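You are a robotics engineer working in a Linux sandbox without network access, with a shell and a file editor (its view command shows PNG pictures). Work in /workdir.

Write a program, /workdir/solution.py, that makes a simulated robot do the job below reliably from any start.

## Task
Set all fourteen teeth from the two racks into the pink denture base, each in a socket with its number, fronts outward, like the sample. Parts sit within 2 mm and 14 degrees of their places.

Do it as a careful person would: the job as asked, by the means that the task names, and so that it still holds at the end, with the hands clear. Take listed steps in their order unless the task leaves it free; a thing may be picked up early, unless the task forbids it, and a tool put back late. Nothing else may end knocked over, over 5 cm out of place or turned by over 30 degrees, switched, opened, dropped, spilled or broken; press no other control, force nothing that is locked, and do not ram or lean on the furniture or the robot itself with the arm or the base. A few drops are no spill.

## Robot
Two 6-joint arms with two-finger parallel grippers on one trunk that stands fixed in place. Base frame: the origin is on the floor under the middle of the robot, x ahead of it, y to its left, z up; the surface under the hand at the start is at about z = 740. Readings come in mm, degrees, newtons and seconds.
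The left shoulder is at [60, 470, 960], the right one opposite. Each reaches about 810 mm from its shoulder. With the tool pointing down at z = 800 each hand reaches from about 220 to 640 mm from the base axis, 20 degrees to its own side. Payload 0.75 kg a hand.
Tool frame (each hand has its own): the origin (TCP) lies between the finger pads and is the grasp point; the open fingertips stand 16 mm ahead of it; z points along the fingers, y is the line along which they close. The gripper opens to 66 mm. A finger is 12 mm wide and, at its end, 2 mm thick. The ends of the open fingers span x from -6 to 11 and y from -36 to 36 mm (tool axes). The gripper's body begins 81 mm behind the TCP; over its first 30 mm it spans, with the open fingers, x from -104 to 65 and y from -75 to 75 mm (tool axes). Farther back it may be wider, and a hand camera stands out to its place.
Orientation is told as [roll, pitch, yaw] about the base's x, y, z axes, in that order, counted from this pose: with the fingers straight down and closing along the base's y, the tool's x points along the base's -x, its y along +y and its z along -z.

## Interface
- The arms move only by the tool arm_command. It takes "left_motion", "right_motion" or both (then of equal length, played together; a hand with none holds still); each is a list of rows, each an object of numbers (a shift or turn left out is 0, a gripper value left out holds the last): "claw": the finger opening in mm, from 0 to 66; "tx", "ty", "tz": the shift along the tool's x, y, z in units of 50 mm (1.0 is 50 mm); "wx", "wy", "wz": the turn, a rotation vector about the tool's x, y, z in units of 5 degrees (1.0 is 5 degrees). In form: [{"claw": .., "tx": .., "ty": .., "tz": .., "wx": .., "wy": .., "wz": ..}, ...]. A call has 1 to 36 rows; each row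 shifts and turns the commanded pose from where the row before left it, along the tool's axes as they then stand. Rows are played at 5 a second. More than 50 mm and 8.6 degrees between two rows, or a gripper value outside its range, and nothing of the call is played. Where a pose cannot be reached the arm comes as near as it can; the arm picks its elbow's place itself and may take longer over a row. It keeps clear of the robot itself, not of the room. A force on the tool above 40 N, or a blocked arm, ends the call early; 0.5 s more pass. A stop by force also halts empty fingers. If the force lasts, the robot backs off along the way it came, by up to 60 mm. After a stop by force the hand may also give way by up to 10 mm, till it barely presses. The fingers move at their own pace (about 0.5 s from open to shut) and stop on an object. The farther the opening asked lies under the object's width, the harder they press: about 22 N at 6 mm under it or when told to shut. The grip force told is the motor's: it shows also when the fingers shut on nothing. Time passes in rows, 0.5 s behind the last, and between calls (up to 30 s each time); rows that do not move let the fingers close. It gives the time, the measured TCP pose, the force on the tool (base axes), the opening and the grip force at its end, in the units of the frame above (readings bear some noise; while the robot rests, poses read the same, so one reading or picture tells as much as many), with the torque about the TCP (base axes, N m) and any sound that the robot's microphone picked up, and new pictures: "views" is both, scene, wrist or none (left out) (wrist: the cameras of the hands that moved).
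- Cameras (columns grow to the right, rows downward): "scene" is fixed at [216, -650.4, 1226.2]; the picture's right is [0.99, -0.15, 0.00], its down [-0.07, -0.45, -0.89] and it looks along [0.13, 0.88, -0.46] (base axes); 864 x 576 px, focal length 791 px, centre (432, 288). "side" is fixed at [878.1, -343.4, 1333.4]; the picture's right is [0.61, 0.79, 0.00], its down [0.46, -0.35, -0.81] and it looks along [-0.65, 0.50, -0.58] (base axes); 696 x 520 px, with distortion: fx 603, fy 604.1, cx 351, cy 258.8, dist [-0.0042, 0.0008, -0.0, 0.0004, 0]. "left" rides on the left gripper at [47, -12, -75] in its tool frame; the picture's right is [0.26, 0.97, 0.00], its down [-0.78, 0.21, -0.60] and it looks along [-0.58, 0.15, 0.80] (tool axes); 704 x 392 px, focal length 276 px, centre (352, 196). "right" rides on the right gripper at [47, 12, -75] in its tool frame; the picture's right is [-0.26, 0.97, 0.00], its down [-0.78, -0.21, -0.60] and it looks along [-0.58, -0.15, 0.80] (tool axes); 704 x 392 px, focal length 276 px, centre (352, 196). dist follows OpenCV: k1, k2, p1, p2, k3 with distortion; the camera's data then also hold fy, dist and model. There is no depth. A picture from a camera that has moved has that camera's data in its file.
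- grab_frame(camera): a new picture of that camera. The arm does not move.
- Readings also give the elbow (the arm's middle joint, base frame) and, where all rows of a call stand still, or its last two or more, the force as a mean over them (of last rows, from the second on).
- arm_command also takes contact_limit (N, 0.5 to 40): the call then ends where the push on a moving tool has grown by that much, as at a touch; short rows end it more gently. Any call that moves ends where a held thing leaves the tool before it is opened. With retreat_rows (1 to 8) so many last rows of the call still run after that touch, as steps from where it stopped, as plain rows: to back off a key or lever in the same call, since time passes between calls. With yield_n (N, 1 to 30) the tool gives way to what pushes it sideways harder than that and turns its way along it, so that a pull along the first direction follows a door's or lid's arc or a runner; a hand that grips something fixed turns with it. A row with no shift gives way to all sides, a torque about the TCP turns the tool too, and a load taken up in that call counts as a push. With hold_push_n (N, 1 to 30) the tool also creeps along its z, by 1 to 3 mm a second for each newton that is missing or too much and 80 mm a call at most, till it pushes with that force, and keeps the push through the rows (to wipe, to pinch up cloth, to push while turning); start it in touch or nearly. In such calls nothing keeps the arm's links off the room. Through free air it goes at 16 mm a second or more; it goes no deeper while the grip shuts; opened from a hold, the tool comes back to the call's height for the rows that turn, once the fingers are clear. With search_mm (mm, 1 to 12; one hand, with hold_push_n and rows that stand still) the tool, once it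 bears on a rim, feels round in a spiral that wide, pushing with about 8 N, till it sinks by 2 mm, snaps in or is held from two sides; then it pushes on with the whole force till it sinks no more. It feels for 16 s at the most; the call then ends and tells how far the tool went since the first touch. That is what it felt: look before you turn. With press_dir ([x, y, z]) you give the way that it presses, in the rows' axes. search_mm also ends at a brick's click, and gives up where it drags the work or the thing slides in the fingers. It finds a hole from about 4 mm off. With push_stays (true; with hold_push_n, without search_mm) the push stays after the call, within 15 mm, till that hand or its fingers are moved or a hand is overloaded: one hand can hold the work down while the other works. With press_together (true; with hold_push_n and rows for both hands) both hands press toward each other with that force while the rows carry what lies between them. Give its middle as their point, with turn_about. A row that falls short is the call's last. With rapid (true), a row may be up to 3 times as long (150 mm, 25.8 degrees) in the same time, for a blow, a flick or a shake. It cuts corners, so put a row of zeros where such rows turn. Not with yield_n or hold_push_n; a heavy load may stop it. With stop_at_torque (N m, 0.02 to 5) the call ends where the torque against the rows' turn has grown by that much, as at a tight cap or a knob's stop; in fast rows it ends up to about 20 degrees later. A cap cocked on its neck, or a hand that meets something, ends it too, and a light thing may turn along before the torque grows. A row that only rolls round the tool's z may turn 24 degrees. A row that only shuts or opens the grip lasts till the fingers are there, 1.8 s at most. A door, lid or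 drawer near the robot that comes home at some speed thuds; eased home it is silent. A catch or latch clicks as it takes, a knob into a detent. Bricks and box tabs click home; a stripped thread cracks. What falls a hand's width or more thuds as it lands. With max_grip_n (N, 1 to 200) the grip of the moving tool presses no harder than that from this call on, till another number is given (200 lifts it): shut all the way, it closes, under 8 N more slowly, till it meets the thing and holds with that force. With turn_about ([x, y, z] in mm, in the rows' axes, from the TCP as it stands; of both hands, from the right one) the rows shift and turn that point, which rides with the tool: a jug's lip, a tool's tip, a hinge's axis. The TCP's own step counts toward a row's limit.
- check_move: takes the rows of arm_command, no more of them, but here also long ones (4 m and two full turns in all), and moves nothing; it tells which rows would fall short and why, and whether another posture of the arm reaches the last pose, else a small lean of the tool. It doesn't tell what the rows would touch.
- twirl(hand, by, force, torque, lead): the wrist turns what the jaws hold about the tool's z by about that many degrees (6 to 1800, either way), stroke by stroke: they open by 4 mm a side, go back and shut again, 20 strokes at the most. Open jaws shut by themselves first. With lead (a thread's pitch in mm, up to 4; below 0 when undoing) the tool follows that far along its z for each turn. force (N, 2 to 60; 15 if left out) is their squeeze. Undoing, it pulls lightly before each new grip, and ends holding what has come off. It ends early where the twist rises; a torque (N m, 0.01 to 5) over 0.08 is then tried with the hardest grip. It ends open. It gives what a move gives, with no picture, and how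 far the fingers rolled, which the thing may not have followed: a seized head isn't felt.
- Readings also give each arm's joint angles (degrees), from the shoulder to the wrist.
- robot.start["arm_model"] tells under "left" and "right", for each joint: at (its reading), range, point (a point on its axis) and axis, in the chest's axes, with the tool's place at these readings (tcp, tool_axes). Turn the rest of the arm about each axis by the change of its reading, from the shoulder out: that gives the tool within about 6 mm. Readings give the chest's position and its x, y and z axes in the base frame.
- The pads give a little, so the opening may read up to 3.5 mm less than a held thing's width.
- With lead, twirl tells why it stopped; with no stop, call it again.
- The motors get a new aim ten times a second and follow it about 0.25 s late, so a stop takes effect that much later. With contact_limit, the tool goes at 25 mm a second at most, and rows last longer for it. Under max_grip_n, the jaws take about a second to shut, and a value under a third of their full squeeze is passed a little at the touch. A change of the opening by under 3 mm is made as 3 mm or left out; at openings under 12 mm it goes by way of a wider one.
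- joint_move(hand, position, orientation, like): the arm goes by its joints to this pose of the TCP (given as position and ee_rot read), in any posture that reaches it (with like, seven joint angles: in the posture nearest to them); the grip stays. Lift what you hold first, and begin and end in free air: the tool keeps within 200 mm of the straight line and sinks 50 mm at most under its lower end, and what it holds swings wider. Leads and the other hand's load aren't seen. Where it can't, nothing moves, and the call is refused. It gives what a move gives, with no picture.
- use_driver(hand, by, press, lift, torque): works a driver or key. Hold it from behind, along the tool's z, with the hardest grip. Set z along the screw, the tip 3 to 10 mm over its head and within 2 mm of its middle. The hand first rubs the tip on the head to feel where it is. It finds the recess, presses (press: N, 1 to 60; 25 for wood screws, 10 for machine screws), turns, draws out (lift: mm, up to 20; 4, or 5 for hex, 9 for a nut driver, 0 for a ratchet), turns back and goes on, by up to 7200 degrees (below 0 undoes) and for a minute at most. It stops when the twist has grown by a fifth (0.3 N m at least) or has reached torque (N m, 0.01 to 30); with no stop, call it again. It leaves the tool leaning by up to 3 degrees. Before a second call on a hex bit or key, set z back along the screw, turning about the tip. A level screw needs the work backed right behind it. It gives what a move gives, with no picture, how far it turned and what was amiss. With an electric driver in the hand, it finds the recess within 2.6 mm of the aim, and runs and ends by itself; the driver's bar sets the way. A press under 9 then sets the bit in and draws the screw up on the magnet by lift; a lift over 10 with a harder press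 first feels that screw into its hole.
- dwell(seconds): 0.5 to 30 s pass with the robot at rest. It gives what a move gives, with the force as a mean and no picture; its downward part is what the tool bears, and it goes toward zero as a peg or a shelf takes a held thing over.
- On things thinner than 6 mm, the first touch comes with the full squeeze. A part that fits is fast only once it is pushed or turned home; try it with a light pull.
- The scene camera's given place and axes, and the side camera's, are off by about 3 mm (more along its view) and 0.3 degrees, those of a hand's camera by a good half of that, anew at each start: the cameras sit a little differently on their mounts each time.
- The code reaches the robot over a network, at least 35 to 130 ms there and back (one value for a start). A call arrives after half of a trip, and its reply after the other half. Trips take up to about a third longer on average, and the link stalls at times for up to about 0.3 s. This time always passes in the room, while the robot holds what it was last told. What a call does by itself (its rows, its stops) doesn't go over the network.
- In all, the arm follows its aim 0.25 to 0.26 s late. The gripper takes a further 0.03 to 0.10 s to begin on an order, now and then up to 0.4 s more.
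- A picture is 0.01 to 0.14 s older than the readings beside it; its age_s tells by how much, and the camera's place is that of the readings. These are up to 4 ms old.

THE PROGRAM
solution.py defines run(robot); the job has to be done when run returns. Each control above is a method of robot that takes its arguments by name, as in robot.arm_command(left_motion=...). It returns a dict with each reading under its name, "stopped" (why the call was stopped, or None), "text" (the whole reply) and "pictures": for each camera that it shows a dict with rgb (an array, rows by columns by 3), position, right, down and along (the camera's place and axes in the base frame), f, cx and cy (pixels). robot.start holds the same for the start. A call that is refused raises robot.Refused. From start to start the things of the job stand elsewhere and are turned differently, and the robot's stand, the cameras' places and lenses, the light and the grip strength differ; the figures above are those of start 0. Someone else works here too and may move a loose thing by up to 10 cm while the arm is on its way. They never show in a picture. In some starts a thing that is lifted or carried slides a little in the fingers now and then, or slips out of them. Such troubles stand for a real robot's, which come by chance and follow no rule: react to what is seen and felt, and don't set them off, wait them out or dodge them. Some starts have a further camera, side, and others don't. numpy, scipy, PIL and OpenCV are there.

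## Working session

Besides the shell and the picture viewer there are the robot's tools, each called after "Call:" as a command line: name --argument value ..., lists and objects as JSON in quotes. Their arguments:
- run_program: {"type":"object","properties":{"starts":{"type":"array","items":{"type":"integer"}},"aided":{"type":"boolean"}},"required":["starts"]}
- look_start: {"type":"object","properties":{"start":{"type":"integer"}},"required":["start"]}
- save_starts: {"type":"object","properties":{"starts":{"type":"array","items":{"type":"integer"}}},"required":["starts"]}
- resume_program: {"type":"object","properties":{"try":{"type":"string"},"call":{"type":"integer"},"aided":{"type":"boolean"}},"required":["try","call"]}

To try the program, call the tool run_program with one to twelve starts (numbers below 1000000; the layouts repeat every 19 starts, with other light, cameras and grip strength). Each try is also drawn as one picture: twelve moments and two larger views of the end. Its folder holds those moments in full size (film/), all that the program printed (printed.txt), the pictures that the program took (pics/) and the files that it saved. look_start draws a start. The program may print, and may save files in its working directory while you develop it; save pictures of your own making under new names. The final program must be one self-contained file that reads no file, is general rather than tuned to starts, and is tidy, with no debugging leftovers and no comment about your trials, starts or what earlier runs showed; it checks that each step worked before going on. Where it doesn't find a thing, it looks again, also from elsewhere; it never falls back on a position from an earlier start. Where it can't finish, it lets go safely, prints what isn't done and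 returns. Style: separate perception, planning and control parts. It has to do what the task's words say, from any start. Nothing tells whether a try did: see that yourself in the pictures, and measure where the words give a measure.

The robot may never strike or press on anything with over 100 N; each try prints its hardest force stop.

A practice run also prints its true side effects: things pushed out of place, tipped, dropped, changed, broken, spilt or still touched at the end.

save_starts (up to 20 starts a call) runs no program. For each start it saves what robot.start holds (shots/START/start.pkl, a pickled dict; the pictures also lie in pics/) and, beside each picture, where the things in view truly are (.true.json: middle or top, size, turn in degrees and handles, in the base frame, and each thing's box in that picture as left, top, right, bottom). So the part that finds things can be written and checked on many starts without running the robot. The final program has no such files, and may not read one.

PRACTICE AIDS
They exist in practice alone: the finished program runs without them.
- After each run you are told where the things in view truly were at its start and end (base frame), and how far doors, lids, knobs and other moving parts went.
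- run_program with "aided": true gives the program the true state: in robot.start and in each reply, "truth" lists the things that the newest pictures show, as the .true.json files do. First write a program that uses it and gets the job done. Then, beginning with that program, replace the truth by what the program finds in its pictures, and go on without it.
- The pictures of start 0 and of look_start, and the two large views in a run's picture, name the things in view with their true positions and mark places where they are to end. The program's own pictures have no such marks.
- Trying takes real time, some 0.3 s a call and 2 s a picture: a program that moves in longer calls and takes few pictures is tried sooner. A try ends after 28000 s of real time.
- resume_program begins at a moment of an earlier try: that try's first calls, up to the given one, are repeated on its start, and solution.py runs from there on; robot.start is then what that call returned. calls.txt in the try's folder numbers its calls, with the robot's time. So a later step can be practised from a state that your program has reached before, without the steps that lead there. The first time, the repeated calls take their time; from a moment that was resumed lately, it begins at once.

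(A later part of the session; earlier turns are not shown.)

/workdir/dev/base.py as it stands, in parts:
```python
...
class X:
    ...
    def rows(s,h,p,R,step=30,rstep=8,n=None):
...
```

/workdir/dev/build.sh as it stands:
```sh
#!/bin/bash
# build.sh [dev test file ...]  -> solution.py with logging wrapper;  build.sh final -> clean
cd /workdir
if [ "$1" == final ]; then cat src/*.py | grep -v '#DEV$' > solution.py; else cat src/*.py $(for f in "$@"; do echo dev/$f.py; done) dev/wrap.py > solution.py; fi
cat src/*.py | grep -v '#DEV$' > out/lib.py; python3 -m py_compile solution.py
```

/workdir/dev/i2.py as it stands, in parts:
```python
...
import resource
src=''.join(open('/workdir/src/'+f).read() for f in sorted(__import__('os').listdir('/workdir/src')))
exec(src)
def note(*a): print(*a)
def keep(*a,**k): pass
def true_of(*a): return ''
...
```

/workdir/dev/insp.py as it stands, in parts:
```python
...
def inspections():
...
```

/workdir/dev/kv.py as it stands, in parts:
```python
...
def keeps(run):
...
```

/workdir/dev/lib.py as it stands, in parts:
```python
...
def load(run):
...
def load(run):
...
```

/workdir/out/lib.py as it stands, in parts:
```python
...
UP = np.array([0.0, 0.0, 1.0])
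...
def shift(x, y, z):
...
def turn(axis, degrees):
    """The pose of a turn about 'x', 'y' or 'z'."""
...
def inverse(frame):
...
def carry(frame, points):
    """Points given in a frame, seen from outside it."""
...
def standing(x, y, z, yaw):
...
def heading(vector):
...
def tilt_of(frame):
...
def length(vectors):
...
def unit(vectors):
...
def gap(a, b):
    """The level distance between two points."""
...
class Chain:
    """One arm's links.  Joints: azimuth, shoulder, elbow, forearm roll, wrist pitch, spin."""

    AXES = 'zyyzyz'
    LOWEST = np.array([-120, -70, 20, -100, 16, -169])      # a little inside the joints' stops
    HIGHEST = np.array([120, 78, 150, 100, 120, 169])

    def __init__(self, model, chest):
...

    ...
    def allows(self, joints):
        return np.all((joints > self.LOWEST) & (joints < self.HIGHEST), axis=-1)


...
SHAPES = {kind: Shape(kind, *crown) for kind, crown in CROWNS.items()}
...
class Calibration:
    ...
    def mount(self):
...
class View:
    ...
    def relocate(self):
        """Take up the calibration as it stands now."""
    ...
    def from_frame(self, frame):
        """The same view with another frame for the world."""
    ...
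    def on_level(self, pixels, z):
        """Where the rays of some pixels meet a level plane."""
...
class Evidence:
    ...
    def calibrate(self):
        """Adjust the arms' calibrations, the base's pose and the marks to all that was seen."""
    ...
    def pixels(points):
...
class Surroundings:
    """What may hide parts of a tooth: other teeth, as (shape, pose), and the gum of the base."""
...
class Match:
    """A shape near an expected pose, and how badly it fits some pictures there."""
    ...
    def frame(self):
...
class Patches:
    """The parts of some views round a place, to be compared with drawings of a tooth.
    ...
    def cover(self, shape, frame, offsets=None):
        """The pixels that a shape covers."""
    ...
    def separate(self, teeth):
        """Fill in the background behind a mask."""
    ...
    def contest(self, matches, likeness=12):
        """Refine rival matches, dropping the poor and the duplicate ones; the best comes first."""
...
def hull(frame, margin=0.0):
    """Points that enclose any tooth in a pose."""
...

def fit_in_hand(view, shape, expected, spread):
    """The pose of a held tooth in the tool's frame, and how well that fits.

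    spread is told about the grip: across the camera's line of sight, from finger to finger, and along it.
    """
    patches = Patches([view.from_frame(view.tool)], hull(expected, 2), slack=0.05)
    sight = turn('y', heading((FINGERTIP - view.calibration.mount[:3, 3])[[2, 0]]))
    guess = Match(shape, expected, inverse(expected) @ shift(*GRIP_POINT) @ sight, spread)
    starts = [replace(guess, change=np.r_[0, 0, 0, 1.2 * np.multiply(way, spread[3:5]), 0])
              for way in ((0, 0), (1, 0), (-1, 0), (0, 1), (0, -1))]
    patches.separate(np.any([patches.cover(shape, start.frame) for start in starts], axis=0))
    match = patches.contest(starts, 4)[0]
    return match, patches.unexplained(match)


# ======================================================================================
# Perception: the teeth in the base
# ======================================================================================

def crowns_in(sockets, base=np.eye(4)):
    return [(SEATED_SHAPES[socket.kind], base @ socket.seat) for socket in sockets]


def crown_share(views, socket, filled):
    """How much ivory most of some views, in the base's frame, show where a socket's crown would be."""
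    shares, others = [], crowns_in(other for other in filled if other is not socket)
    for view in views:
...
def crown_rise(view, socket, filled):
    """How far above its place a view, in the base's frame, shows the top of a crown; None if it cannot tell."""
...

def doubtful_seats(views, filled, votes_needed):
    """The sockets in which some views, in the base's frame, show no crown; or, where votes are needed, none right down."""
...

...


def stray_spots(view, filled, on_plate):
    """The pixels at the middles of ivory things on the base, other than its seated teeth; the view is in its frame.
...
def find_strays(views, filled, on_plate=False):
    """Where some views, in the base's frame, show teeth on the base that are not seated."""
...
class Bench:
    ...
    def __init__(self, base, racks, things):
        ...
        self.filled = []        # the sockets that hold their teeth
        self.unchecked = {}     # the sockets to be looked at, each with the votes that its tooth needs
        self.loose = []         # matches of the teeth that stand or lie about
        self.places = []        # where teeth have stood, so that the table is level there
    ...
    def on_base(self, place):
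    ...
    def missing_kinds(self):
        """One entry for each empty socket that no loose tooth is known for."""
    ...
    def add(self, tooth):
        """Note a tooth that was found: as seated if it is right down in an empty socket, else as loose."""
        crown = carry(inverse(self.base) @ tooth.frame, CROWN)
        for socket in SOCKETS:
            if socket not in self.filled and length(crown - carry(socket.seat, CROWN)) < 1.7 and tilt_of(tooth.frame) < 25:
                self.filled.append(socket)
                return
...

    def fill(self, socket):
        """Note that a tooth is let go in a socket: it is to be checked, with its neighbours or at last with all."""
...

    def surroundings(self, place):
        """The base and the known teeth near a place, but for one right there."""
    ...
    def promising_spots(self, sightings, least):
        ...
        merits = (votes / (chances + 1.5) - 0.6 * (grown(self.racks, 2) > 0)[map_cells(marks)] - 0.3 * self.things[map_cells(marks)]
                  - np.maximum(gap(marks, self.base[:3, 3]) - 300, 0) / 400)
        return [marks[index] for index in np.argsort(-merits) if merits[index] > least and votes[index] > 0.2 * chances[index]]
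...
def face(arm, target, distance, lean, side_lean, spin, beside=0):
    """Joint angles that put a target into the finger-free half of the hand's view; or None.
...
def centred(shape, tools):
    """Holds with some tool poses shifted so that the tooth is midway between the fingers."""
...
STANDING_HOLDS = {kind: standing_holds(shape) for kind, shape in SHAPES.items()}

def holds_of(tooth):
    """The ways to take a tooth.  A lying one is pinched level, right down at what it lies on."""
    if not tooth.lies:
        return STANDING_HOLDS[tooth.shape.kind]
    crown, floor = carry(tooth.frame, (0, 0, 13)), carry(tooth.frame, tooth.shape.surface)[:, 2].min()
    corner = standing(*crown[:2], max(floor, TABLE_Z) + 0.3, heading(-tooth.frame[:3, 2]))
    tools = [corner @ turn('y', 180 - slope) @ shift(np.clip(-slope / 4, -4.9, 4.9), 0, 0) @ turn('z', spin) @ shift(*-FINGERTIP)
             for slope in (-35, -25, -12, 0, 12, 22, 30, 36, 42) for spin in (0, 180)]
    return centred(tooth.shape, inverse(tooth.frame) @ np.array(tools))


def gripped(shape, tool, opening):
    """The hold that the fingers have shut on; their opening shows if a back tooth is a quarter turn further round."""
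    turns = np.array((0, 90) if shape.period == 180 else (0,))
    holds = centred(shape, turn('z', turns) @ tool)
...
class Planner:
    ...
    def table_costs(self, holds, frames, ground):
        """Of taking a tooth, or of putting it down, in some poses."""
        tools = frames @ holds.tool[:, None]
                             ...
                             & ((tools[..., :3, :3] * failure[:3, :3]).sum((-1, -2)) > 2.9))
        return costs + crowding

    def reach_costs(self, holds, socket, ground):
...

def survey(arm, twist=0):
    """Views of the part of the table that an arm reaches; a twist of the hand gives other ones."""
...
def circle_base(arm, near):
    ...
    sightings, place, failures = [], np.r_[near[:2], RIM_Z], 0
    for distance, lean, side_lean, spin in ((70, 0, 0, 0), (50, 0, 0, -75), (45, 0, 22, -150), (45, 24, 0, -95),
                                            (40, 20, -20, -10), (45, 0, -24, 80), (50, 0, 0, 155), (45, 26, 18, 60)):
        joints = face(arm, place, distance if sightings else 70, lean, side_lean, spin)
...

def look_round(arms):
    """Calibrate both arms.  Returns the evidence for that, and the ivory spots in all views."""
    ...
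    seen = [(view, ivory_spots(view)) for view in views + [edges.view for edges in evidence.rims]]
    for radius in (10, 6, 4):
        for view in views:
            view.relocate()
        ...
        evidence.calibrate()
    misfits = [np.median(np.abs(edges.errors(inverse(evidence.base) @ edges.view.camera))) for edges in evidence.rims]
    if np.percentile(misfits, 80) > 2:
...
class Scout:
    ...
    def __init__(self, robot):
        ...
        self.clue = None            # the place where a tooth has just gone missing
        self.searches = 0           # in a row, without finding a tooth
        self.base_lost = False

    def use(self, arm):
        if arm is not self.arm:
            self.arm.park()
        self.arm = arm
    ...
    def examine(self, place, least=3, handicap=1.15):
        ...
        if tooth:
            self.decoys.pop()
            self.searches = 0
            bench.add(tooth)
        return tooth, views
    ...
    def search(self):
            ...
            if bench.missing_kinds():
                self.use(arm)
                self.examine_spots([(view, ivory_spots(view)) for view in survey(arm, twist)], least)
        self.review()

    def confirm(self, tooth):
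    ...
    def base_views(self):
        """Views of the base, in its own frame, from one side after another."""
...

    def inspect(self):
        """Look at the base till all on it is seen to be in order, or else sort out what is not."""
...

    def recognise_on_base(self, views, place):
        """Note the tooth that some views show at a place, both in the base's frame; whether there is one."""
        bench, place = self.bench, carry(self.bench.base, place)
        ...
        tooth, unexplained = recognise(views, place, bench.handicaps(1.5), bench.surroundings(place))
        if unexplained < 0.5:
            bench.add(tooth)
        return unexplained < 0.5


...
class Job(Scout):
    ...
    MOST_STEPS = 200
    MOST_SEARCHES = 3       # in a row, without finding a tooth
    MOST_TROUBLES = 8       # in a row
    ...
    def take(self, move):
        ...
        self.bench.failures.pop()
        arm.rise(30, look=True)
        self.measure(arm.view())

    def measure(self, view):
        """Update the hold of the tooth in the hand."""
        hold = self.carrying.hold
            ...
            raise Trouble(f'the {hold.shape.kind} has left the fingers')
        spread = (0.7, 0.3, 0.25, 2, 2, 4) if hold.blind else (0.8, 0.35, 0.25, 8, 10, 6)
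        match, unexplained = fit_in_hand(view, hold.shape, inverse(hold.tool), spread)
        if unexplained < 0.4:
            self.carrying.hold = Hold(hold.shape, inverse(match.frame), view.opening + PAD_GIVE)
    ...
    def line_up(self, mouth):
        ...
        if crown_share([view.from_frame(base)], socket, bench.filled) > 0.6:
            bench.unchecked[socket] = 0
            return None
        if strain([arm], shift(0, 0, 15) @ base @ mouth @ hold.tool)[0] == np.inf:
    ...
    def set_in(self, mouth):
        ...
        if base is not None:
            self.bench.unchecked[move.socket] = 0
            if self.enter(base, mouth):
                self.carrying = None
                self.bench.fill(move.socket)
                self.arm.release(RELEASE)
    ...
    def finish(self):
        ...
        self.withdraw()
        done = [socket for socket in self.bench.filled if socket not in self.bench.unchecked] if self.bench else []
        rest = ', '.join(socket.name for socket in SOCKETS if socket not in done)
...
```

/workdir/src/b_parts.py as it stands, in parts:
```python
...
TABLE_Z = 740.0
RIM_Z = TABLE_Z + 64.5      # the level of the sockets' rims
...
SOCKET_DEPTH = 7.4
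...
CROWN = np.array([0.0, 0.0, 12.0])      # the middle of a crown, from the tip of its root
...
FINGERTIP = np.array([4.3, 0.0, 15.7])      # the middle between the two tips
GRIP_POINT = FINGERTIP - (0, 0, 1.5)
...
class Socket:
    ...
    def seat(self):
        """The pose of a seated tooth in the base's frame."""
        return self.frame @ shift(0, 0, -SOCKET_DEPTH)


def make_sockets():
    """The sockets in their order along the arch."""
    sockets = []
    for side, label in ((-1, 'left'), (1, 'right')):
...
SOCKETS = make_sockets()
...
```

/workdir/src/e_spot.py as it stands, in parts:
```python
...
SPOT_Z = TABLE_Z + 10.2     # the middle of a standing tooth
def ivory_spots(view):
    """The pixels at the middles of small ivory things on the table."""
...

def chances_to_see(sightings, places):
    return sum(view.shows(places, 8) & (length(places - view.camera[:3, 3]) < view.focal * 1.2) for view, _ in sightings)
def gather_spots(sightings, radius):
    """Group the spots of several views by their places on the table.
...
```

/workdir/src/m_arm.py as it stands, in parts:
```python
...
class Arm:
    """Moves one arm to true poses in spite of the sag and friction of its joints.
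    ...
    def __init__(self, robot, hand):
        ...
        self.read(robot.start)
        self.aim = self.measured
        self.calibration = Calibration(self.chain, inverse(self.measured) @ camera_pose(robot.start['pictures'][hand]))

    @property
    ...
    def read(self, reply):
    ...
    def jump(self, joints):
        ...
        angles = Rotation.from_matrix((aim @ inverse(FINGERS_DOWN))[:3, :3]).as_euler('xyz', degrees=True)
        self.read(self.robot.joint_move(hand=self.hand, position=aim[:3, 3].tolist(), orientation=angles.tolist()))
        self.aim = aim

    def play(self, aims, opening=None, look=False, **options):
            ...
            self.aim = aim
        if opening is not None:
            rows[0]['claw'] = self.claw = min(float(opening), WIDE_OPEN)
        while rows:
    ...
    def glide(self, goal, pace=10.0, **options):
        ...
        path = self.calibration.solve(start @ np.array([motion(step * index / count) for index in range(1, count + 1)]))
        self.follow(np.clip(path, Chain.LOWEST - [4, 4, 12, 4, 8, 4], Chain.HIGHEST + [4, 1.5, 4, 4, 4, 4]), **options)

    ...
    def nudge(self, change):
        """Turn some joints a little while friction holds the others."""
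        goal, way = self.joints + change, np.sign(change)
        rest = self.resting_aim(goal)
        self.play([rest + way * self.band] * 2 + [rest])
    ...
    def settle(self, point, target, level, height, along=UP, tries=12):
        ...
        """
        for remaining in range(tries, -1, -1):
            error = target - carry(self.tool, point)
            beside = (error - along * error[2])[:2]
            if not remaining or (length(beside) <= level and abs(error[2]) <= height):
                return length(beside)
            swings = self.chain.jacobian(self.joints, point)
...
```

View /workdir/runs/014_start9/film.png

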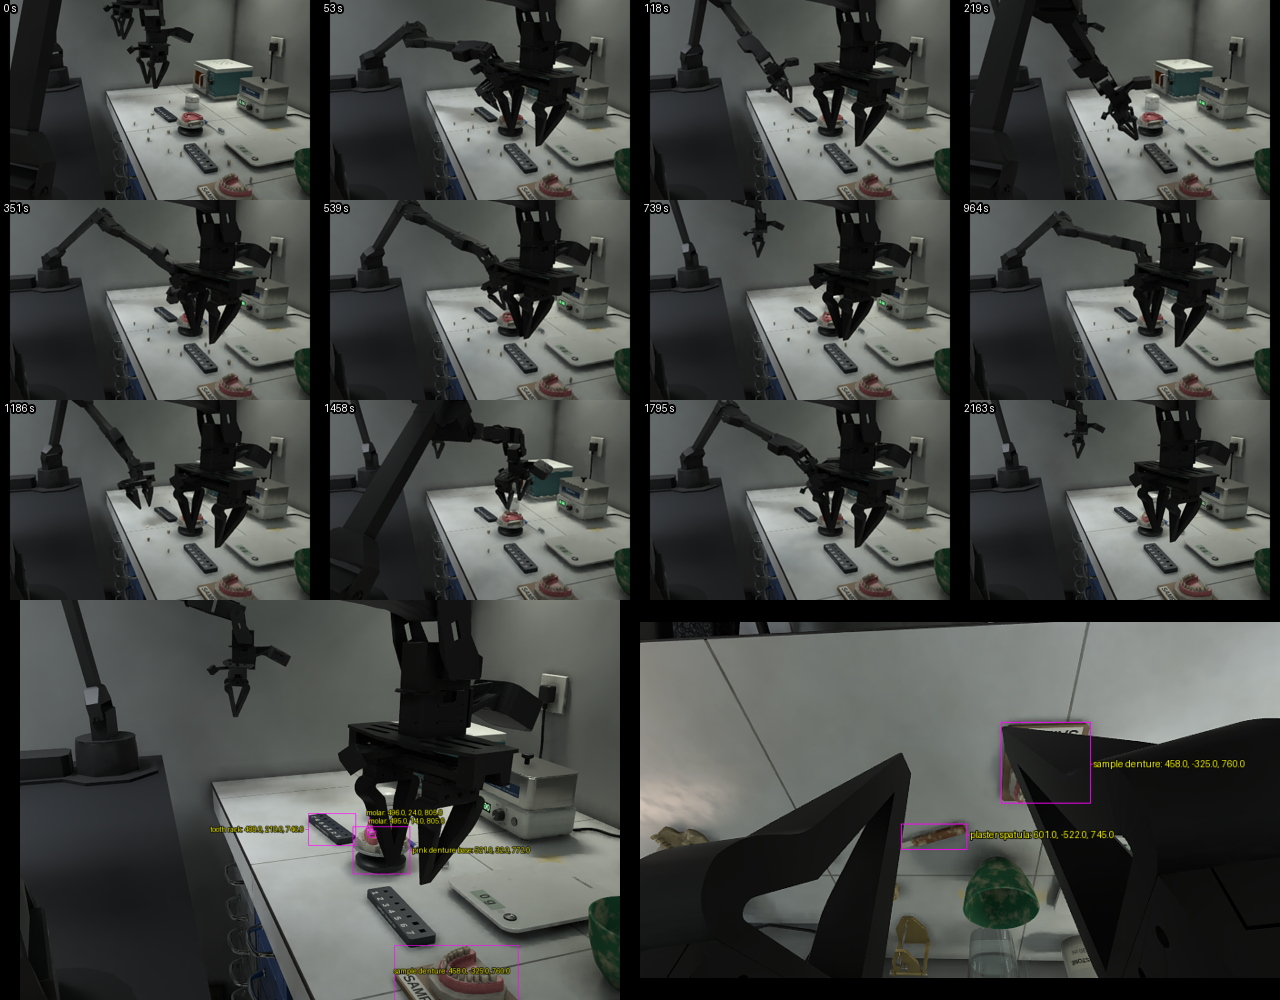

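```bash
cd /workdir; rm -rf out/src_before_edit; cp -r src out/src_before_edit; cat > dev/ed.py <<'E'
def rep(f,a,b):
    p='/workdir/src/'+f+'.py';s=open(p).read();assert s.count(a)==1,(f,s.count(a),a[:70]);open(p,'w').write(s.replace(a,b))
def between(f,a,z,b):
    p='/workdir/src/'+f+'.py';s=open(p).read();assert s.count(a)==1,(f,s.count(a),a[:70]);i=s.index(a);j=s.index(z,i) if z else len(s);open(p,'w').write(s[:i]+b+s[j:])
E
python3 - <<'E'
exec(open('/workdir/dev/ed.py').read())
# ---- arm
rep('a_head','''    LOWEST = np.array([-120, -70, 20, -100, 16, -169])      # a little inside the joints' stops
    HIGHEST = np.array([120, 78, 150, 100, 120, 169])
''','''    PLANNED = np.array([[-120, -70, 20, -100, 16, -169], [120, 78, 150, 100, 120, 169]])
    UTMOST = np.array([[-124, -74, 10, -104, 8, -173], [124, 79.5, 154, 104, 124, 173]])    # just inside the stops
''')
rep('a_head','(joints > self.LOWEST) & (joints < self.HIGHEST)','(joints > self.PLANNED[0]) & (joints < self.PLANNED[1])')
rep('m_arm','np.clip(path, Chain.LOWEST - [4, 4, 12, 4, 8, 4], Chain.HIGHEST + [4, 1.5, 4, 4, 4, 4])','np.clip(path, *Chain.UTMOST)')
rep('m_arm','''        self.aim = self.measured
        self.calibration''','''        self.aim = self.measured
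        self.rows = 0               # since the aim was last known exactly; it drifts a little with each
        self.calibration''')
rep('m_arm','''orientation=angles.tolist()))
        self.aim = aim
''','''orientation=angles.tolist()))
        self.aim, self.rows = aim, 0
''')
rep('m_arm','''        if opening is not None:
            rows[0]''','''        self.rows += len(rows)
        if opening is not None:
            rows[0]''')
rep('m_arm','''        goal, way = self.joints + change, np.sign(change)
''','''        goal, way = np.clip(self.joints + change, *Chain.UTMOST), np.sign(change)
''')
rep('m_arm','''        for remaining in range(tries, -1, -1):
            error = target - carry(self.tool, point)
            beside = (error - along * error[2])[:2]
            if not remaining or (length(beside) <= level and abs(error[2]) <= height):
''','''        start = self.joints
        for remaining in range(tries, -1, -1):
            error = target - carry(self.tool, point)
            beside = (error - along * error[2])[:2]
            if not remaining or np.abs(self.joints - start).max() > 4 or (length(beside) <= level and abs(error[2]) <= height):
''')
# ---- in hand
between('f_fit','def fit_in_hand',None,'''def fit_in_hand(view, shape, expected, spread):
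    """The pose of a held tooth in the tool's frame, and how well that fits.

    spread is told about the grip: across the camera's line of sight, from finger to finger, and along it.
    """
    patches = Patches([view.from_frame(view.tool)], hull(expected, 1.5 + spread[0]), slack=0.05)
    sight = turn('y', heading((FINGERTIP - view.calibration.mount[:3, 3])[[2, 0]]))
    guess = Match(shape, expected, inverse(expected) @ shift(*GRIP_POINT) @ sight, spread)
    starts = [replace(guess, change=np.r_[0, 0, 0, 1.2 * np.multiply(way, spread[3:5]), 0])
              for way in ((0, 0), (1, 0), (-1, 0), (0, 1), (0, -1))]
    patches.separate(np.any([patches.cover(shape, start.frame) for start in starts], axis=0))
    match = patches.contest(starts, 4)[0]
    return match, patches.unexplained(match)


def find_in_hand(view, shape, expected, doubt):
    """Like fit_in_hand, for a tooth that is tilted by some degrees of doubt unless it is clearly seen to have slid."""
    firm = fit_in_hand(view, shape, expected, (0.7, 0.3, 0.25, doubt, doubt, 4))
    if firm[1] > 0.11:
        slid = fit_in_hand(view, shape, expected, (2, 0.35, 1, 8, 12, 6))
        note('slid?', 'u %.2f %.2f' % (firm[1], slid[1]), slid[0].change)  #DEV
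        return slid if slid[1] < 0.62 * firm[1] else firm
    return firm


''')
rep('p_job','''        arm.rise(30, look=True)
        self.measure(arm.view())

    def measure(self, view):
        """Update the hold of the tooth in the hand."""''','''        self.searches = 0
        arm.rise(30, look=True)
        self.measure(arm.view(), 4 if tooth.lies else 1.5)

    def measure(self, view, doubt=1.5):
        """Update the hold of the tooth in the hand, whose tilt is in doubt by some degrees."""''')
rep('p_job','''        spread = (0.7, 0.3, 0.25, 2, 2, 4) if hold.blind else (0.8, 0.35, 0.25, 8, 10, 6)
        match, unexplained = fit_in_hand(view, hold.shape, inverse(hold.tool), spread)
''','''        match, unexplained = find_in_hand(view, hold.shape, inverse(hold.tool), doubt)
''')
rep('p_job','''            self.decoys.pop()
            self.searches = 0
''','''            self.decoys.pop()
''')
rep('p_job','self.searches = 0           # in a row, without finding a tooth','self.searches = 0           # since a tooth was last picked up')
rep('p_job','MOST_SEARCHES = 3       # in a row, without finding a tooth','MOST_SEARCHES = 4       # since a tooth was last picked up')
rep('p_job','''        self.use(arm)
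        self.bench.failures.append''','''        self.use(arm)
        if arm.rows > 250:
            arm.park()
        self.bench.failures.append''')
# ---- lying holds
between('k_plan','def holds_of','def gripped','''def holds_of(tooth):
    """The ways to take a tooth.  A lying one is pinched across its thickest part, right down at what it lies on."""
    if not tooth.lies:
        return STANDING_HOLDS[tooth.shape.kind]
    on_its_side = tooth.shape.period == 360 and abs(tooth.frame[2, 0]) > 0.6
    crown, floor = carry(tooth.frame, (0, 0, 10.3 if on_its_side else 12.5)), carry(tooth.frame, tooth.shape.surface)[:, 2].min()
    corner = standing(*crown[:2], max(floor, TABLE_Z) + 0.3, heading(-tooth.frame[:3, 2]))
    tools = [corner @ shift(0, 0, 6 * abs(np.sin(np.radians(cant)))) @ turn('x', cant) @ turn('y', 180 - slope)
             @ shift(np.clip(-slope / 4, -4.9, 4.9), 0, 0) @ turn('z', spin) @ shift(*-FINGERTIP)
             for cant in (0, -12, 12, -22, 22) for slope in (-35, -25, -12, 0, 12, 22, 30, 36, 42) for spin in (0, 180)]
    return centred(tooth.shape, inverse(tooth.frame) @ np.array(tools))


''')
# ---- seats
between('f_seat','def doubtful_seats','def stray_spots','''def seat_votes(views, socket, filled):
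    """How much some views, in the base's frame, speak for a crown being right down in its socket."""
    rises = [crown_rise(view, socket, filled) for view in views]
    return sum(1 if -1 <= rise <= 2.5 else -1.5 for rise in rises if rise is not None)


def unseated_tooth(views, socket, filled):
    """The match of a socket's tooth if some views, in the base's frame, clearly show it out of its seat."""
    others = Surroundings(crowns_in(other for other in filled if other is not socket), np.eye(4))
    patches = Patches(views, hull(shift(0, 0, 4) @ socket.seat, 2), others, slack=1.5)
    seated = Match(SHAPES[socket.kind], shift(0, 0, 0.5) @ socket.seat, shift(*CROWN), (0.5, 0.5, 0.6, 3, 3, 3))
    raised = [replace(seated, expected=shift(0, 0, rise) @ socket.seat, spread=(1.5, 1.5, 1.5, 12, 12, 20), handicap=1.25)
              for rise in (3.5, 6.5)]
    best = patches.contest([seated, *raised], 0)[0]
    note('seat fit', socket.name, carry(best.frame, CROWN) - carry(socket.seat, CROWN), 'u %.2f' % patches.unexplained(best))  #DEV
    return best if not socket.holds(best.frame) and patches.unexplained(best) < 0.4 else None


''')
rep('b_parts','''        return self.frame @ shift(0, 0, -SOCKET_DEPTH)
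''','''        return self.frame @ shift(0, 0, -SOCKET_DEPTH)

    def holds(self, frame):
        """Whether a tooth that is seen in some pose in the base's frame is seated here."""
        return length(carry(frame, CROWN) - carry(self.seat, CROWN) - 0.5 * UP) < 2.2 and tilt_of(frame) < 25
''')
rep('k_plan','''        crown = carry(inverse(self.base) @ tooth.frame, CROWN)
        for socket in SOCKETS:
            if socket not in self.filled and length(crown - carry(socket.seat, CROWN)) < 1.7 and tilt_of(tooth.frame) < 25:
''','''        for socket in SOCKETS:
            if socket not in self.filled and socket.holds(inverse(self.base) @ tooth.frame):
''')
between('k_plan','    def fill(self, socket):','    def surroundings','')
rep('k_plan','''        self.unchecked = {}     # the sockets to be looked at, each with the votes that its tooth needs
''','''        self.unchecked = None   # the socket last worked at, till the base has been looked at
''')
rep('k_plan','np.maximum(gap(marks, self.base[:3, 3]) - 300, 0) / 400','np.maximum(gap(marks, np.median(self.places, axis=0)) - 300, 0) / 400')
between('p_job','    def inspect(self):','    def recognise_on_base','''    def in_order(self, views):
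        """Whether some views, in the base's frame, show the last tooth right down, all others there, and none astray."""
        filled, last = self.bench.filled, self.bench.unchecked
        note('seats', len(views), last.name, seat_votes(views, last, filled), [(s.name, '%.2f' % crown_share(views, s, filled)) for s in filled if crown_share(views, s, filled) < 0.7])  #DEV
        return not (any(crown_share(views, socket, filled) < 0.45 for socket in filled) or find_strays(views, filled)
                    or (last in filled and seat_votes(views, last, filled) < 1.5))

    def inspect(self):
        """Look at the base till all on it is seen to be in order, or else sort out what is not."""
        bench, views = self.bench, []
        for view in islice(self.base_views(), 5):
            views.append(view)
            if len(views) >= (4 if bench.complete else 2) and self.in_order(views):
                break
        else:
            self.sort_out(views)
            self.clue = bench.base[:3, 3]
        keep('inspect', views=views, bases=[view.tool @ view.calibration.mount @ inverse(view.camera) for view in views], filled=[socket.name for socket in bench.filled])  #DEV
        note('inspected', true_of(carry(bench.base @ bench.filled[-1].seat, (0, 0, 8))) if bench.filled else '')  #DEV
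        bench.unchecked = None

    def sort_out(self, views):
        """Find out from some views, in the base's frame, which teeth on it are not seated and how they lie."""
        bench = self.bench
        bench.loose = [tooth for tooth in bench.loose if not bench.on_base(tooth.middle)]
        bench.filled = [socket for socket in bench.filled if not crown_share(views, socket, bench.filled) < 0.45]
        strays = find_strays(views, bench.filled)
        for socket in list(bench.filled):
            doubtful = socket is bench.unchecked and seat_votes(views, socket, bench.filled) < 0
            if doubtful or any(gap(place, socket.frame[:3, 3]) < 6 for place in strays):
                if tooth := unseated_tooth(views, socket, bench.filled):
                    note('UNSEATED', socket.name)  #DEV
                    bench.filled.remove(socket)
                    bench.add(replace(tooth, expected=bench.base @ tooth.expected))
        for on_plate in (False, True):
            for place in find_strays(views, bench.filled, on_plate):
                known = any(length(carry(bench.base, place) - tooth.middle) < 8 for tooth in bench.loose)
                if not known and bench.missing_kinds():
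                    self.recognise_on_base(views, place)

''')
rep('p_job','''both in the base's frame; whether there is one."""''','''both in the base's frame, if there is one."""''')
rep('p_job','''        if unexplained < 0.5:
            bench.add(tooth)
        return unexplained < 0.5
''','''        if unexplained < 0.45:
            bench.add(tooth)
''')
rep('p_job','''            bench.unchecked[socket] = 0
''','''            bench.unchecked = socket
''')
rep('p_job','self.bench.unchecked[move.socket] = 0','self.bench.unchecked = move.socket')
rep('p_job','self.bench.fill(move.socket)','self.bench.filled.append(move.socket)')
rep('p_job','if socket not in self.bench.unchecked]','if socket is not self.bench.unchecked]')
E
dev/build.sh; grep -n "unchecked\|doubtful_seats" src/*.py | cut -c1-140; cat dev/insp.py dev/k2.py; head -30 runs/014_start3/out.txt; python3 -c "
import pickle
for t in pickle.load(open('out/lay.pkl','rb'))[3]: print(t['name'],t['centre'],t.get('tilt'))"
```

```text
src/k_plan.py:46:        self.unchecked = None   # the socket last worked at, till the base has been looked at
src/p_job.py:165:        filled, last = self.bench.filled, self.bench.unchecked
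src/p_job.py:182:        bench.unchecked = None
src/p_job.py:191:            doubtful = socket is bench.unchecked and seat_votes(views, socket, bench.filled) < 0
src/p_job.py:320:            bench.unchecked = socket
src/p_job.py:361:            self.bench.unchecked = move.socket
src/p_job.py:404:        elif bench.unchecked:
src/p_job.py:439:        done = [socket for socket in self.bench.filled if socket is not self.bench.unchecked] if self.bench else []
exec(open('/workdir/dev/kv.py').read())
S={s.name:s for s in SOCKETS}
def inspections():
    for run,fl,V in pickle.load(open('/workdir/out/insp.pkl','rb')):
        out=[]
        for d in V:
            ch=Chain.__new__(Chain);ch.__dict__=d['cal'][0];c=Calibration(ch,d['cal'][1]);c.values=d['cal'][2];v=View(Pic(d['p']),c,d['j'],d['o']).from_frame(d['B']);v.n=d['n'];v.T=d['T'];out.append(v)
        if out:
            T=sum([v.T for v in out],[]);seated=[s for s in SOCKETS if any(gap(t[1],s.frame[:3,3])<2.2 and t[1][2]<RIM_Z*0+2.6 and t[2]<8 for t in T)]
            astray=[t for t in out[0].T if not any(gap(t[1],s.frame[:3,3])<2.2 and t[1][2]<2.6 and t[2]<8 for s in SOCKETS) and t[1][2]>-25]
            yield run,[S[n] for n in fl],out,seated,astray
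exec(open('/workdir/dev/insp.py').read())
import random;random.seed(int(sys.argv[1]));t0=time.time()
B=standing(0,0,RIM_Z,0)
for run,f,V,seated,astray in inspections():
    if len(V)<4 : continue
    d=doubtful_seats(V,f,dict.fromkeys(f,0));print(run,V[0].n,len(V),len(f),'doubt',[(s.name,s in seated) for s in d],'strays',find_strays(V,f),'astray',astray)
    W=[v.from_frame(inverse(B)) for v in V]
    for s in d+random.sample(f,min(len(f),2)):
        b=Bench(B,None,None);b.filled=[x for x in f if x is not s];b.loose=[Match(SHAPES[x.kind],shift(500,0,740),np.eye(4),(1,)*6) for x in SOCKETS if x not in f]
        p=carry(B@s.seat,CROWN);t=time.time();m,u=recognise(W,p,b.handicaps(1.5),b.surroundings(p));b.add(m)
        print('   ',s.name,s in seated,m.shape.kind,'u %.2f'%u,carry(inverse(B@s.seat)@m.frame,CROWN)-CROWN,'tilt %.0f'%tilt_of(m.frame),'OK' if s in b.filled else 'LOOSE','%.0fs'%(time.time()-t),flush=True)
    if time.time()-t0>400: break
#21 t46 circle right 0.00 None
#22 t49 circle right 0.00 None
#23 t51 circle right 0.00 None
#26 t58 circle right 0.13 [516.0 -312.0 782.7]
#27 t62 circle right 0.12 [515.7 -315.0 779.7]
#28 t68 circle right 0.06 [530.6 -331.2 783.3]
#31 t76 circle left 0.83 [537.4 349.9 801.4]
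#32 t79 circle left 0.85 [538.7 350.3 802.7]
#33 t85 circle left 0.83 [542.5 355.1 802.1]
#34 t91 circle left 0.80 [540.6 350.2 800.9]
#35 t95 circle left 0.76 [540.6 347.2 803.3]
#36 t98 circle left 0.87 [539.5 348.8 804.4]
#37 t101 circle left 0.77 [539.4 350.6 802.7]
#38 t105 circle left 0.72 [542.0 355.4 801.5]
#40 t109 rims [2.0 4.2 1.9 2.2 1.9 1.8 2.2 3.0] marks 11
#40 t109 base [544.0 358.2 804.5] -10.0960196259438 10
#43 t125 examined molar [461.7 271.1 747.2] yaw 26 tilt 0 3 u 0.06 lead 1.84 dz -2.1 | TRUE molar d[-3.7 -8.1 0.8] yaw -158 tilt 0
#46 t138 nothing at [420.3 151.4 750.2]
#49 t146 examined central incisor [418.8 129.5 747.5] yaw -139 tilt 0 3 u 0.05 lead 2.53 dz -3.0 | TRUE central d[-4.8 -7.5 1.5] yaw -140 tilt 0
#52 t158 nothing at [474.6 25.1 750.2]
#55 t166 nothing at [471.0 7.3 750.2]
#58 t173 examined premolar [457.3 -7.3 746.7] yaw 162 tilt 0 3 u 0.06 lead 2.49 dz -2.2 | TRUE premola d[-6.3 -7.7 1.3] yaw -19 tilt 0
#67 t201 examined premolar [446.3 -39.9 756.1] yaw 74 tilt 10 2 u 0.30 lead 1.01 dz 7.6 | TRUE molar d[-9.3 -1.1 -8.1] yaw -15 tilt 0
#68 t214 examined lateral incisor [442.5 -35.1 743.8] yaw 159 tilt 0 3 u 0.58 lead 1.03 dz -21.7 | TRUE molar d[-5.5 -5.9 4.2] yaw -15 tilt 0
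#71 t234 nothing at [496.0 -61.6 750.2]
#74 t242 nothing at [525.9 -58.0 750.2]
#79 t255 examined premolar [599.8 37.2 747.1] yaw 73 tilt 0 3 u 0.05 lead 2.50 dz -2.3 | TRUE premola d[-5.8 -8.2 0.9] yaw -110 tilt 0
#82 t267 examined central incisor [572.2 57.5 748.1] yaw -84 tilt 0 3 u 0.05 lead 2.13 dz -2.2 | TRUE central d[-6.2 -8.5 0.9] yaw -85 tilt 0
#85 t279 examined premolar [624.4 68.1 747.5] yaw 157 tilt 0 3 u 0.04 lead 4.35 dz -2.1 | TRUE premola d[-5.4 -9.1 0.5] yaw -24 tilt 0
#88 t291 examined molar [580.4 241.9 747.3] yaw 64 tilt 0 3 u 0.06 lead 2.24 dz -1.4 | TRUE molar d[-4.4 -8.9 0.7] yaw -116 tilt 0
pink denture base [540.0, 349.0, 772.0] 0
central incisor [566.0, 49.0, 749.0] 0
lateral incisor [490.0, -71.0, 748.0] 0
canine [520.0, -66.0, 749.0] 0
premolar [379.0, -40.0, 748.0] 0
premolar [451.0, -15.0, 748.0] 0
molar [576.0, 233.0, 748.0] 0
molar [458.0, 263.0, 748.0] 0
central incisor [414.0, 122.0, 749.0] 0
lateral incisor [484.0, -135.0, 748.0] 0
canine [383.0, -251.0, 749.0] 0
premolar [594.0, 29.0, 748.0] 0
premolar [619.0, 59.0, 748.0] 0
molar [437.0, -41.0, 748.0] 0
molar [536.0, -130.0, 744.0] 81
tooth rack [562.0, -163.0, 746.0] 0
```

```bash
cd /workdir; export OMP_NUM_THREADS=1; python3 - <<'E'
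exec(open('/workdir/dev/ed.py').read())
rep('n_survey','''def survey(arm, twist=0):''','''# Ways to face a place from many sides: distance, lean, side lean and spin of the hand.
STATIONS = ((70, 0, 0, 0), (50, 0, 0, -75), (45, 0, 22, -150), (45, 24, 0, -95),
            (40, 20, -20, -10), (45, 0, -24, 80), (50, 0, 0, 155), (45, 26, 18, 60))


def survey(arm, twist=0):''')
rep('n_survey','''in ((70, 0, 0, 0), (50, 0, 0, -75), (45, 0, 22, -150), (45, 24, 0, -95),
                                            (40, 20, -20, -10), (45, 0, -24, 80), (50, 0, 0, 155), (45, 26, 18, 60)):''','in STATIONS:')
rep('n_survey','''def look_round(arms):''','''def calibrate_on_teeth(evidence, sightings):
    """Add to the evidence the ivory spots on which most of some (view, pixels) agree."""
    for radius in (10, 6, 4):
        for view, _ in sightings:
            view.relocate()
        marks, votes, chances, spots = gather_spots(sightings, radius)
        sure = (votes >= 3) & (votes > 0.5 * chances)
        numbers = np.cumsum(sure) - 1
        evidence.marks, evidence.levels = marks[sure], [(SPOT_Z, 1.0)] * sure.sum()
        evidence.spots = [(view, numbers[which[sure[which]]], pixels[sure[which]]) for view, which, pixels in spots]
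        evidence.calibrate()


def tie_in(arm, evidence, sightings):
    """Calibrate an arm that cannot reach the base on the teeth that the other arm has seen; its further sightings."""
    calibrate_on_teeth(evidence, [(view, pixels) for view, pixels in sightings if view.calibration is not arm.calibration])
    shoulder, others = arm.chain.shoulder, evidence.spots
    toward = np.mean(sorted(evidence.marks, key=partial(gap, shoulder))[:4], axis=0) - shoulder
    place = np.r_[shoulder[:2] + unit(toward[:2]) * min(length(toward[:2]), 540), RIM_Z]
    stations = (face(arm, place, *station) for station in STATIONS)
    further = [(view, ivory_spots(view)) for view in (arm.look_from(joints) for joints in stations if joints is not None)]
    arm.park()
    own = [(view, pixels) for view, pixels in sightings + further if view.calibration is arm.calibration]
    for reach in (50, 25, 12):
        for view, _ in own:
            view.relocate()
        evidence.spots = others + [(view, *pair_spots(view, pixels, evidence.marks, reach)) for view, pixels in own]
        note('tied', reach, [len(which) for _, which, _ in evidence.spots[len(others):]], len(evidence.marks))  #DEV
        evidence.calibrate()
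    return further


def look_round(arms):''')
between('n_survey','''    for radius in (10, 6, 4):
        for view in views:''','    misfits =','''    counts = Counter(edges.view.calibration for edges in evidence.rims)
    further = min(arms, key=lambda arm: counts[arm.calibration])
    if counts[further.calibration] < 3:
        seen += tie_in(further, evidence, seen)
    calibrate_on_teeth(evidence, seen)
''')
rep('e_spot','def chances_to_see','''def pair_spots(view, pixels, marks, reach):
    """Pair a view's spots with marks by the shift, within reach, that suits most of them: the marks' indices and pixels."""
    places = view.on_level(pixels, SPOT_Z)
    shifts = np.vstack([np.zeros(3), (marks - places[:, None])[gap(marks, places[:, None]) < reach]])
    distances = gap((places + shifts[:, None])[:, :, None], marks)
    best = distances[np.exp(-(distances.min(2) / 6) ** 2).sum(1).argmax()]
    paired = best.min(1) < 8
    paired &= paired.sum() >= 3
    return best.argmin(1)[paired], pixels[paired]


def chances_to_see''')
E
dev/build.sh; cat dev/i2.py; cat > dev/l5.py <<'E'
# replay look_round of a run, with the tie-in's own further views left out
exec(open('/workdir/dev/kv.py').read())
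L,K,ch=keeps(sys.argv[1])
class R:
    start=L[0];n=0;Refused=KeyError
    def __getattr__(s,name):
        def call(**kw):
            s.n+=1;assert L[s.n]['call']==name,(s.n,name);return L[s.n]
        return call
r=R();arms=[Arm(r,h) for h in('left','right')]
for a in arms: a.jump(a.parked)
_t=tie_in;_p=pair_spots
def pair_spots(v,p,m,reach):
    o=_p(v,p,m,reach);print('  ',reach,len(p),len(o[0]),(m[o[0]]-v.on_level(o[1],SPOT_Z))[:,:2].round().tolist());return o
def tie_in(*a):
    global STATIONS;STATIONS=();return _t(*a)
ev,seen=look_round(arms);print(ev.marks);print([a.calibration.values for a in arms])
E
python3 dev/l5.py 014_start3
```

```text
# smoke test: replay pictures of an old run, ignoring call types
exec(open('/workdir/dev/kv.py').read())
import resource
src=''.join(open('/workdir/src/'+f).read() for f in sorted(__import__('os').listdir('/workdir/src')))
exec(src)
def note(*a): print(*a)
def keep(*a,**k): pass
def true_of(*a): return ''
class Replay:
    Refused=KeyError
    def __init__(s,L): s.L=L;s.start=L[0];s.n=0
    def __getattr__(s,name):
        def call(**kw):
            s.n+=1;assert s.L[s.n]['call']==name,(s.n,name,s.L[s.n]['call']);return s.L[s.n]
        return call
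L=load(sys.argv[1]);R=Replay(L);J=Job(R);t=time.time()
try: J.take_stock()
except AssertionError as e: print(e)
print(time.time()-t,resource.getrusage(0).ru_maxrss/1000)
   50 2 0 []
   50 5 0 []
   50 2 0 []
   50 8 0 []
   50 7 0 []
   50 12 0 []
   50 12 3 [[7.0, -12.0], [10.0, -9.0], [6.0, -8.0]]
   25 2 0 []
   25 5 0 []
   25 2 0 []
   25 8 0 []
   25 7 0 []
   25 12 3 [[-1.0, 1.0], [1.0, 2.0], [1.0, -1.0]]
   25 12 5 [[1.0, 3.0], [5.0, -1.0], [0.0, 0.0], [0.0, 0.0], [-0.0, -0.0]]
   12 2 0 []
   12 5 0 []
   12 2 0 []
   12 8 0 []
   12 7 0 []
   12 12 3 [[-0.0, -0.0], [1.0, 0.0], [-1.0, 0.0]]
   12 12 5 [[-0.0, 0.0], [0.0, 0.0], [-0.0, 0.0], [0.0, 0.0], [-0.0, 0.0]]
[[578.88 226.43 749.16]
 [451.90 -20.76 750.55]
 [415.04 116.69 749.94]
 [566.78 41.99 750.17]
 [437.60 -47.23 750.48]
 [460.77 257.14 750.03]
 [619.71 51.95 750.38]
 [490.75 -76.83 750.01]
 [520.71 -72.13 750.93]
 [535.73 -136.27 747.23]
 [511.15 223.51 753.03]
 [595.00 21.78 750.65]
 [483.80 -140.54 750.43]
 [511.14 202.62 752.35]
 [379.55 -45.22 750.66]]
[array([-0.54, -0.15, 0.81, 0.36, -1.37, 1.84, 0.09, -1.08, 0.54, 0.57, 0.37, -2.72, 1.58, 0.25, -0.11, -0.23, 0.66, 2.32, -0.40, -0.09, -0.23]), array([0.98, 0.35, 0.58, -5.51, 0.22, -0.62, -0.16, -0.05, 0.00, -0.03, -0.38, 2.66, 3.90, -0.25, -0.11, 0.30, -1.72, 1.26, 0.06, -0.04, -0.08])]
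```

```bash
cd /workdir; export OMP_NUM_THREADS=1; cat dev/j7.py; python3 dev/j7.py 014_start5 014_start11 014_start17 014_start9 014_start10 | tail -3; cat > dev/k2.py <<'E'
exec(open('/workdir/dev/insp.py').read())
import random;random.seed(int(sys.argv[1]));t0=time.time()
I=[i for i in inspections() if len(i[2])>=5];random.shuffle(I)
for run,f,V,seated,astray in I:
    V=V[:5];votes={s:seat_votes(V,s,f) for s in f};print(run,V[0].n,len(V),len(f),'votes',sorted(votes.values())[:4],'share %.2f'%np.nanmin([crown_share(V,s,f) for s in f]),'strays',find_strays(V,f),'astray',astray)
    for s in [min(f,key=votes.get),f[-1]]:
        t=time.time();m=unseated_tooth(V,s,f);out=[s.name,s in seated,votes[s],None if m is None else carry(m.frame,CROWN)-carry(s.seat,CROWN),'%.0fs'%(time.time()-t)]
        z=s.frame.copy()
        class Deep(Socket):
            seat=z@shift(0,0,-SOCKET_DEPTH-3.5)
        d=Deep(s.name,s.kind,s.frame,s.rim);g=[d if x is s else x for x in f];m=unseated_tooth(V,d,g)
        print('   ',*out,'| raised 3.5:',seat_votes(V,d,g),None if m is None else carry(m.frame,CROWN)-carry(d.seat,CROWN),flush=True)
    if time.time()-t0>200: break
E
python3 dev/k2.py 1
```

```text
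exec(open('/workdir/dev/kv.py').read())
S={s.name:s for s in SOCKETS};out=[]
for run in sys.argv[1:]:
  L,K,ch=keeps(run)
  for k in K:
    if k['tag']=='inspect':
      f=[S[n] for n in k['filled']];V=[]
      for v,b in zip(k['v'],k['bases']):
          v=v();B=track_base(v,levelled(b),f)
          if B is None: print('lost',run,v.n);continue
          tb=[t for t in L[v.n]['truth'] if 'base' in t['name']]
          T=[(t['name'],carry(inverse(standing(*tb[0]['centre'][:2],RIM_Z,tb[0]['yaw'])),t['centre']),t['tilt']) for t in L[v.n]['truth'] if t['name'] in SHAPES] if tb else []
          V.append(dict(p=dict(L[v.n]['pictures']['left' if v.calibration.chain.shoulder[1]>0 else 'right']),cal=v.calibration,j=v.joints,o=v.opening,B=B,n=v.n,T=[t for t in T if length(t[1][:2])<56]))
      out.append((run,k['filled'],V))
for o in out:
    for d in o[2]: d['cal']=(d['cal'].chain.__dict__,d['cal'].nominal_mount,d['cal'].values)
pickle.dump(out,open('/workdir/out/insp.pkl','wb'))
014_start10 488 5 13 votes [0.5, 1.5, 1.5, 2] share 0.96 strays [] astray []
    3 right True 0.5 None 2s | raised 3.5: -4.5 [-0.34 0.32 4.88]
    1 left True 1.5 None 2s | raised 3.5: -6.0 [0.04 0.08 5.43]
014_start10 292 5 7 votes [1.5, 3, 3, 4] share 0.97 strays [] astray []
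    2 left True 1.5 None 2s | raised 3.5: 0.5 [0.35 0.15 3.76]
    3 left True 4 None 2s | raised 3.5: -7.5 [-0.14 0.37 4.65]
014_start5 440 5 10 votes [-1.0, 1.5, 2.5, 2.5] share 0.87 strays [] astray []
    5 left True -1.0 None 2s | raised 3.5: -3.5 None
    4 left True 4 None 2s | raised 3.5: -3.5 [0.52 0.04 2.81]
014_start10 462 5 12 votes [0.5, 2, 2.5, 2.5] share 0.95 strays [] astray []
    3 right True 0.5 None 2s | raised 3.5: -4.5 [-0.16 0.16 4.84]
    4 right True 3 None 2s | raised 3.5: 0.5 [-0.73 0.17 5.06]
014_start17 610 5 11 votes [0.5, 2.5, 4, 4] share 0.99 strays [] astray []
    1 left True 0.5 None 2s | raised 3.5: -3.0 [0.79 0.33 4.25]
    6 right True 5 None 4s | raised 3.5: -5.0 None
014_start11 991 5 12 votes [1, 1.5, 2, 2] share 0.95 strays [array([11.89, -21.26, 4.39])] astray []
    2 left True 1 None 2s | raised 3.5: -1.5 [0.12 -0.30 4.72]
    1 right True 2 None 3s | raised 3.5: -4.5 [-0.52 0.10 5.34]
014_start11 599 5 9 votes [2.5, 2.5, 3, 3] share 0.95 strays [] astray []
    5 right True 2.5 None 3s | raised 3.5: -3.5 [0.01 0.09 2.77]
    6 left True 5 None 3s | raised 3.5: -7.5 [0.25 -0.78 4.82]
014_start17 753 5 14 votes [-1.0, 0.0, 1.5, 2.5] share 0.96 strays [] astray []
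    3 left True -1.0 None 2s | raised 3.5: -6.0 [1.01 0.04 4.85]
    1 right True 3 None 3s | raised 3.5: -3.0 [0.03 -0.06 4.47]
014_start17 639 5 12 votes [1.5, 1.5, 1.5, 1.5] share 0.99 strays [] astray []
    5 right True 1.5 None 3s | raised 3.5: -4.5 [-0.34 0.11 2.90]
    2 right True 2.5 None 3s | raised 3.5: -5.0 [-0.12 0.22 4.04]
014_start10 401 5 10 votes [-0.5, 2.5, 2.5, 3] share 0.94 strays [] astray []
    1 right True -0.5 None 3s | raised 3.5: -0.5 [-0.72 0.89 4.87]
    2 right True 3 None 2s | raised 3.5: -3.5 [-0.22 0.01 3.14]
014_start11 926 5 13 votes [1.5, 2, 2, 2] share 0.93 strays [array([21.32, -9.40, 3.34])] astray []
    3 right True 1.5 None 3s | raised 3.5: -3.5 [-0.53 0.53 3.36]
    1 right True 3 None 3s | raised 3.5: -4.5 [0.11 0.26 4.91]
014_start5 497 5 12 votes [1.5, 2.5, 2.5, 3] share 0.99 strays [] astray []
    4 right True 1.5 None 2s | raised 3.5: -2.5 [-0.59 0.56 3.18]
    6 right True 2.5 None 3s | raised 3.5: -5.0 [0.06 1.05 5.13]
014_start10 431 5 11 votes [0.5, 0.5, 2, 2] share 0.95 strays [] astray []
    5 right True 0.5 None 2s | raised 3.5: -4.5 [0.59 1.08 2.45]
    3 right True 0.5 None 2s | raised 3.5: -6.0 [-0.15 0.25 3.42]
014_start9 845 5 13 votes [0.5, 1.5, 2.5, 2.5] share 0.90 strays [] astray []
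    3 left True 0.5 None 3s | raised 3.5: -4.5 [-0.07 0.03 3.40]
    6 left True 2.5 None 2s | raised 3.5: -5.0 [0.23 -0.70 4.27]
014_start5 523 5 13 votes [-1.0, 0.5, 1.5, 1.5] share 0.90 strays [] astray []
    5 left True -1.0 None 3s | raised 3.5: -5.0 [-0.11 -0.31 4.20]
    7 left True 2.5 None 4s | raised 3.5: -7.5 None
```

```bash
cd /workdir; export OMP_NUM_THREADS=1; python3 - <<'E'
exec(open('/workdir/dev/ed.py').read())
rep('k_plan','''        return costs + crowding
''','''        return costs + crowding + 20 * np.abs(tools[..., 2, 1])
''')
rep('k_plan','''"""Of taking a tooth, or of putting it down, in some poses."""''','''"""Of taking a tooth, or of putting it down, in some poses; the fingers had better be level."""''')
E
dev/build.sh; python3 dev/l1.py | tail -12 | cut -c1-600; python3 dev/g3.py [3,9,12]
```

```text
       [0.62, -0.36],
       [0.33, 0.41],
       [-0.20, -0.05]]), cost=4573.916129608277, handicap=1.0, lead=1.2280056680775409), socket=Socket(name='6 left', kind='molar', frame=array([[0.18, 0.98, 0.00, -26.12],
       [-0.98, 0.18, 0.00, 5.82],
       [0.00, 0.00, 1.00, 0.00],
       [0.00, 0.00, 0.00, 1.00]]), rim=array([[-30.72, 8.58, 0.00],
       [-29.43, 1.60, 0.00],
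       [-21.52, 3.06, 0.00],
       [-22.81, 10.04, 0.00]])), arm=<__main__.Arm object at 0x7f672db30ad0>, hold=Hold(shape=<__main__.Shape object at 0x7f672e55f230>, tool=array([[-0.15, 0.90, -0.40, 6.17],
       [-0.26, -0.43, -0.87, 12.68],
       [-0.95, -0.03, 0.30, 16.14],
       [0.00, 0.00, 0.00, 1.00]]), width=np.float64(9.999253322277108)), patience=2)Traceback (most recent call last):
  File "/workdir/dev/g3.py", line 21, in <module>
    out.append('%s%s:%s%s%+.0f/%.0f'%(mv.socket.name[0],mv.socket.name[2].upper(),mv.arm.hand[0],side,mv.hold.lean,min(room_to_sink(mv.hold,mouth,bench.filled),9)));bench.filled.append(mv.socket);bench.loose.remove(mv.tooth)
                                                                                                                   ~~~^^^^^^^^^^^^^^^^^^^^^^^^^^^^^^^^^^^^^^^^^^^^
ValueError: The truth value of an array with more than one element is ambiguous. Use a.any() or a.all()
```

```bash
cd /workdir; export OMP_NUM_THREADS=1; sed -i 's/min(room_to_sink(mv.hold,mouth,bench.filled),9)/min(room_to_sink(mv.hold,mouth,bench.filled)[0],9)/' dev/g3.py; python3 dev/g3.py [3,9] & python3 dev/g3.py [12,10]; wait
```

```text
12 reg 0 23s 3L:rf~15+34/7 6R:rf~15+34/8 7R:rf+34/5 5R:rf+34/6 4R:rf~15+34/6 2R:rs+28/9 3R:rf+39/5 5L:ls+15/9 4L:rf+28/6 7L:ls+15/9 6L:rf~15+34/5 1R:lf+28/6 2L:rf+34/5 STUCK [('central incisor', array([534.00, 225.00, 743.00]))]
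3 reg 5 25s [2 rs+15] [7 rs+106 lay] [7 ls+39] 2L:ls+44/9 [3 rs+34] 1R:ls+39/9 1L:lf+8/4 5R:lf+39/8 2R:lf+8/5 3R:lf~15+39/5 3L:lf+8/6 6R:lf+28/7 4R:lf+22/6 5L:ls+15/9 [4 ls+39] 4L:lf+8/4 7L:ls+8/9 6L:lf+8/9 7R:lf+8/9
10 reg 0 10s 7R:rf+34/8 2R:rs+22/9 3R:rf+22/6 5R:ls+34/8 4R:rf+22/6 5L:ls+15/9 7L:ls+15/9 6R:rf+15/9 1L:ls+8/9 1R:lf+8/4 2L:lf+8/5 3L:lf+8/6 4L:lf+8/4 6L:lf+8/9
9 reg 0 12s 7R:ls+69/4 3R:rf+34/7 7L:lf+39/8 1L:ls+39/9 1R:rf+44/5 2L:lf+28/5 3L:lf+22/6 6L:lf+34/8 4R:rf+34/8 5L:lf~15+28/5 5R:rf+34/6 6R:rf+34/5 4L:lf+22/6
```

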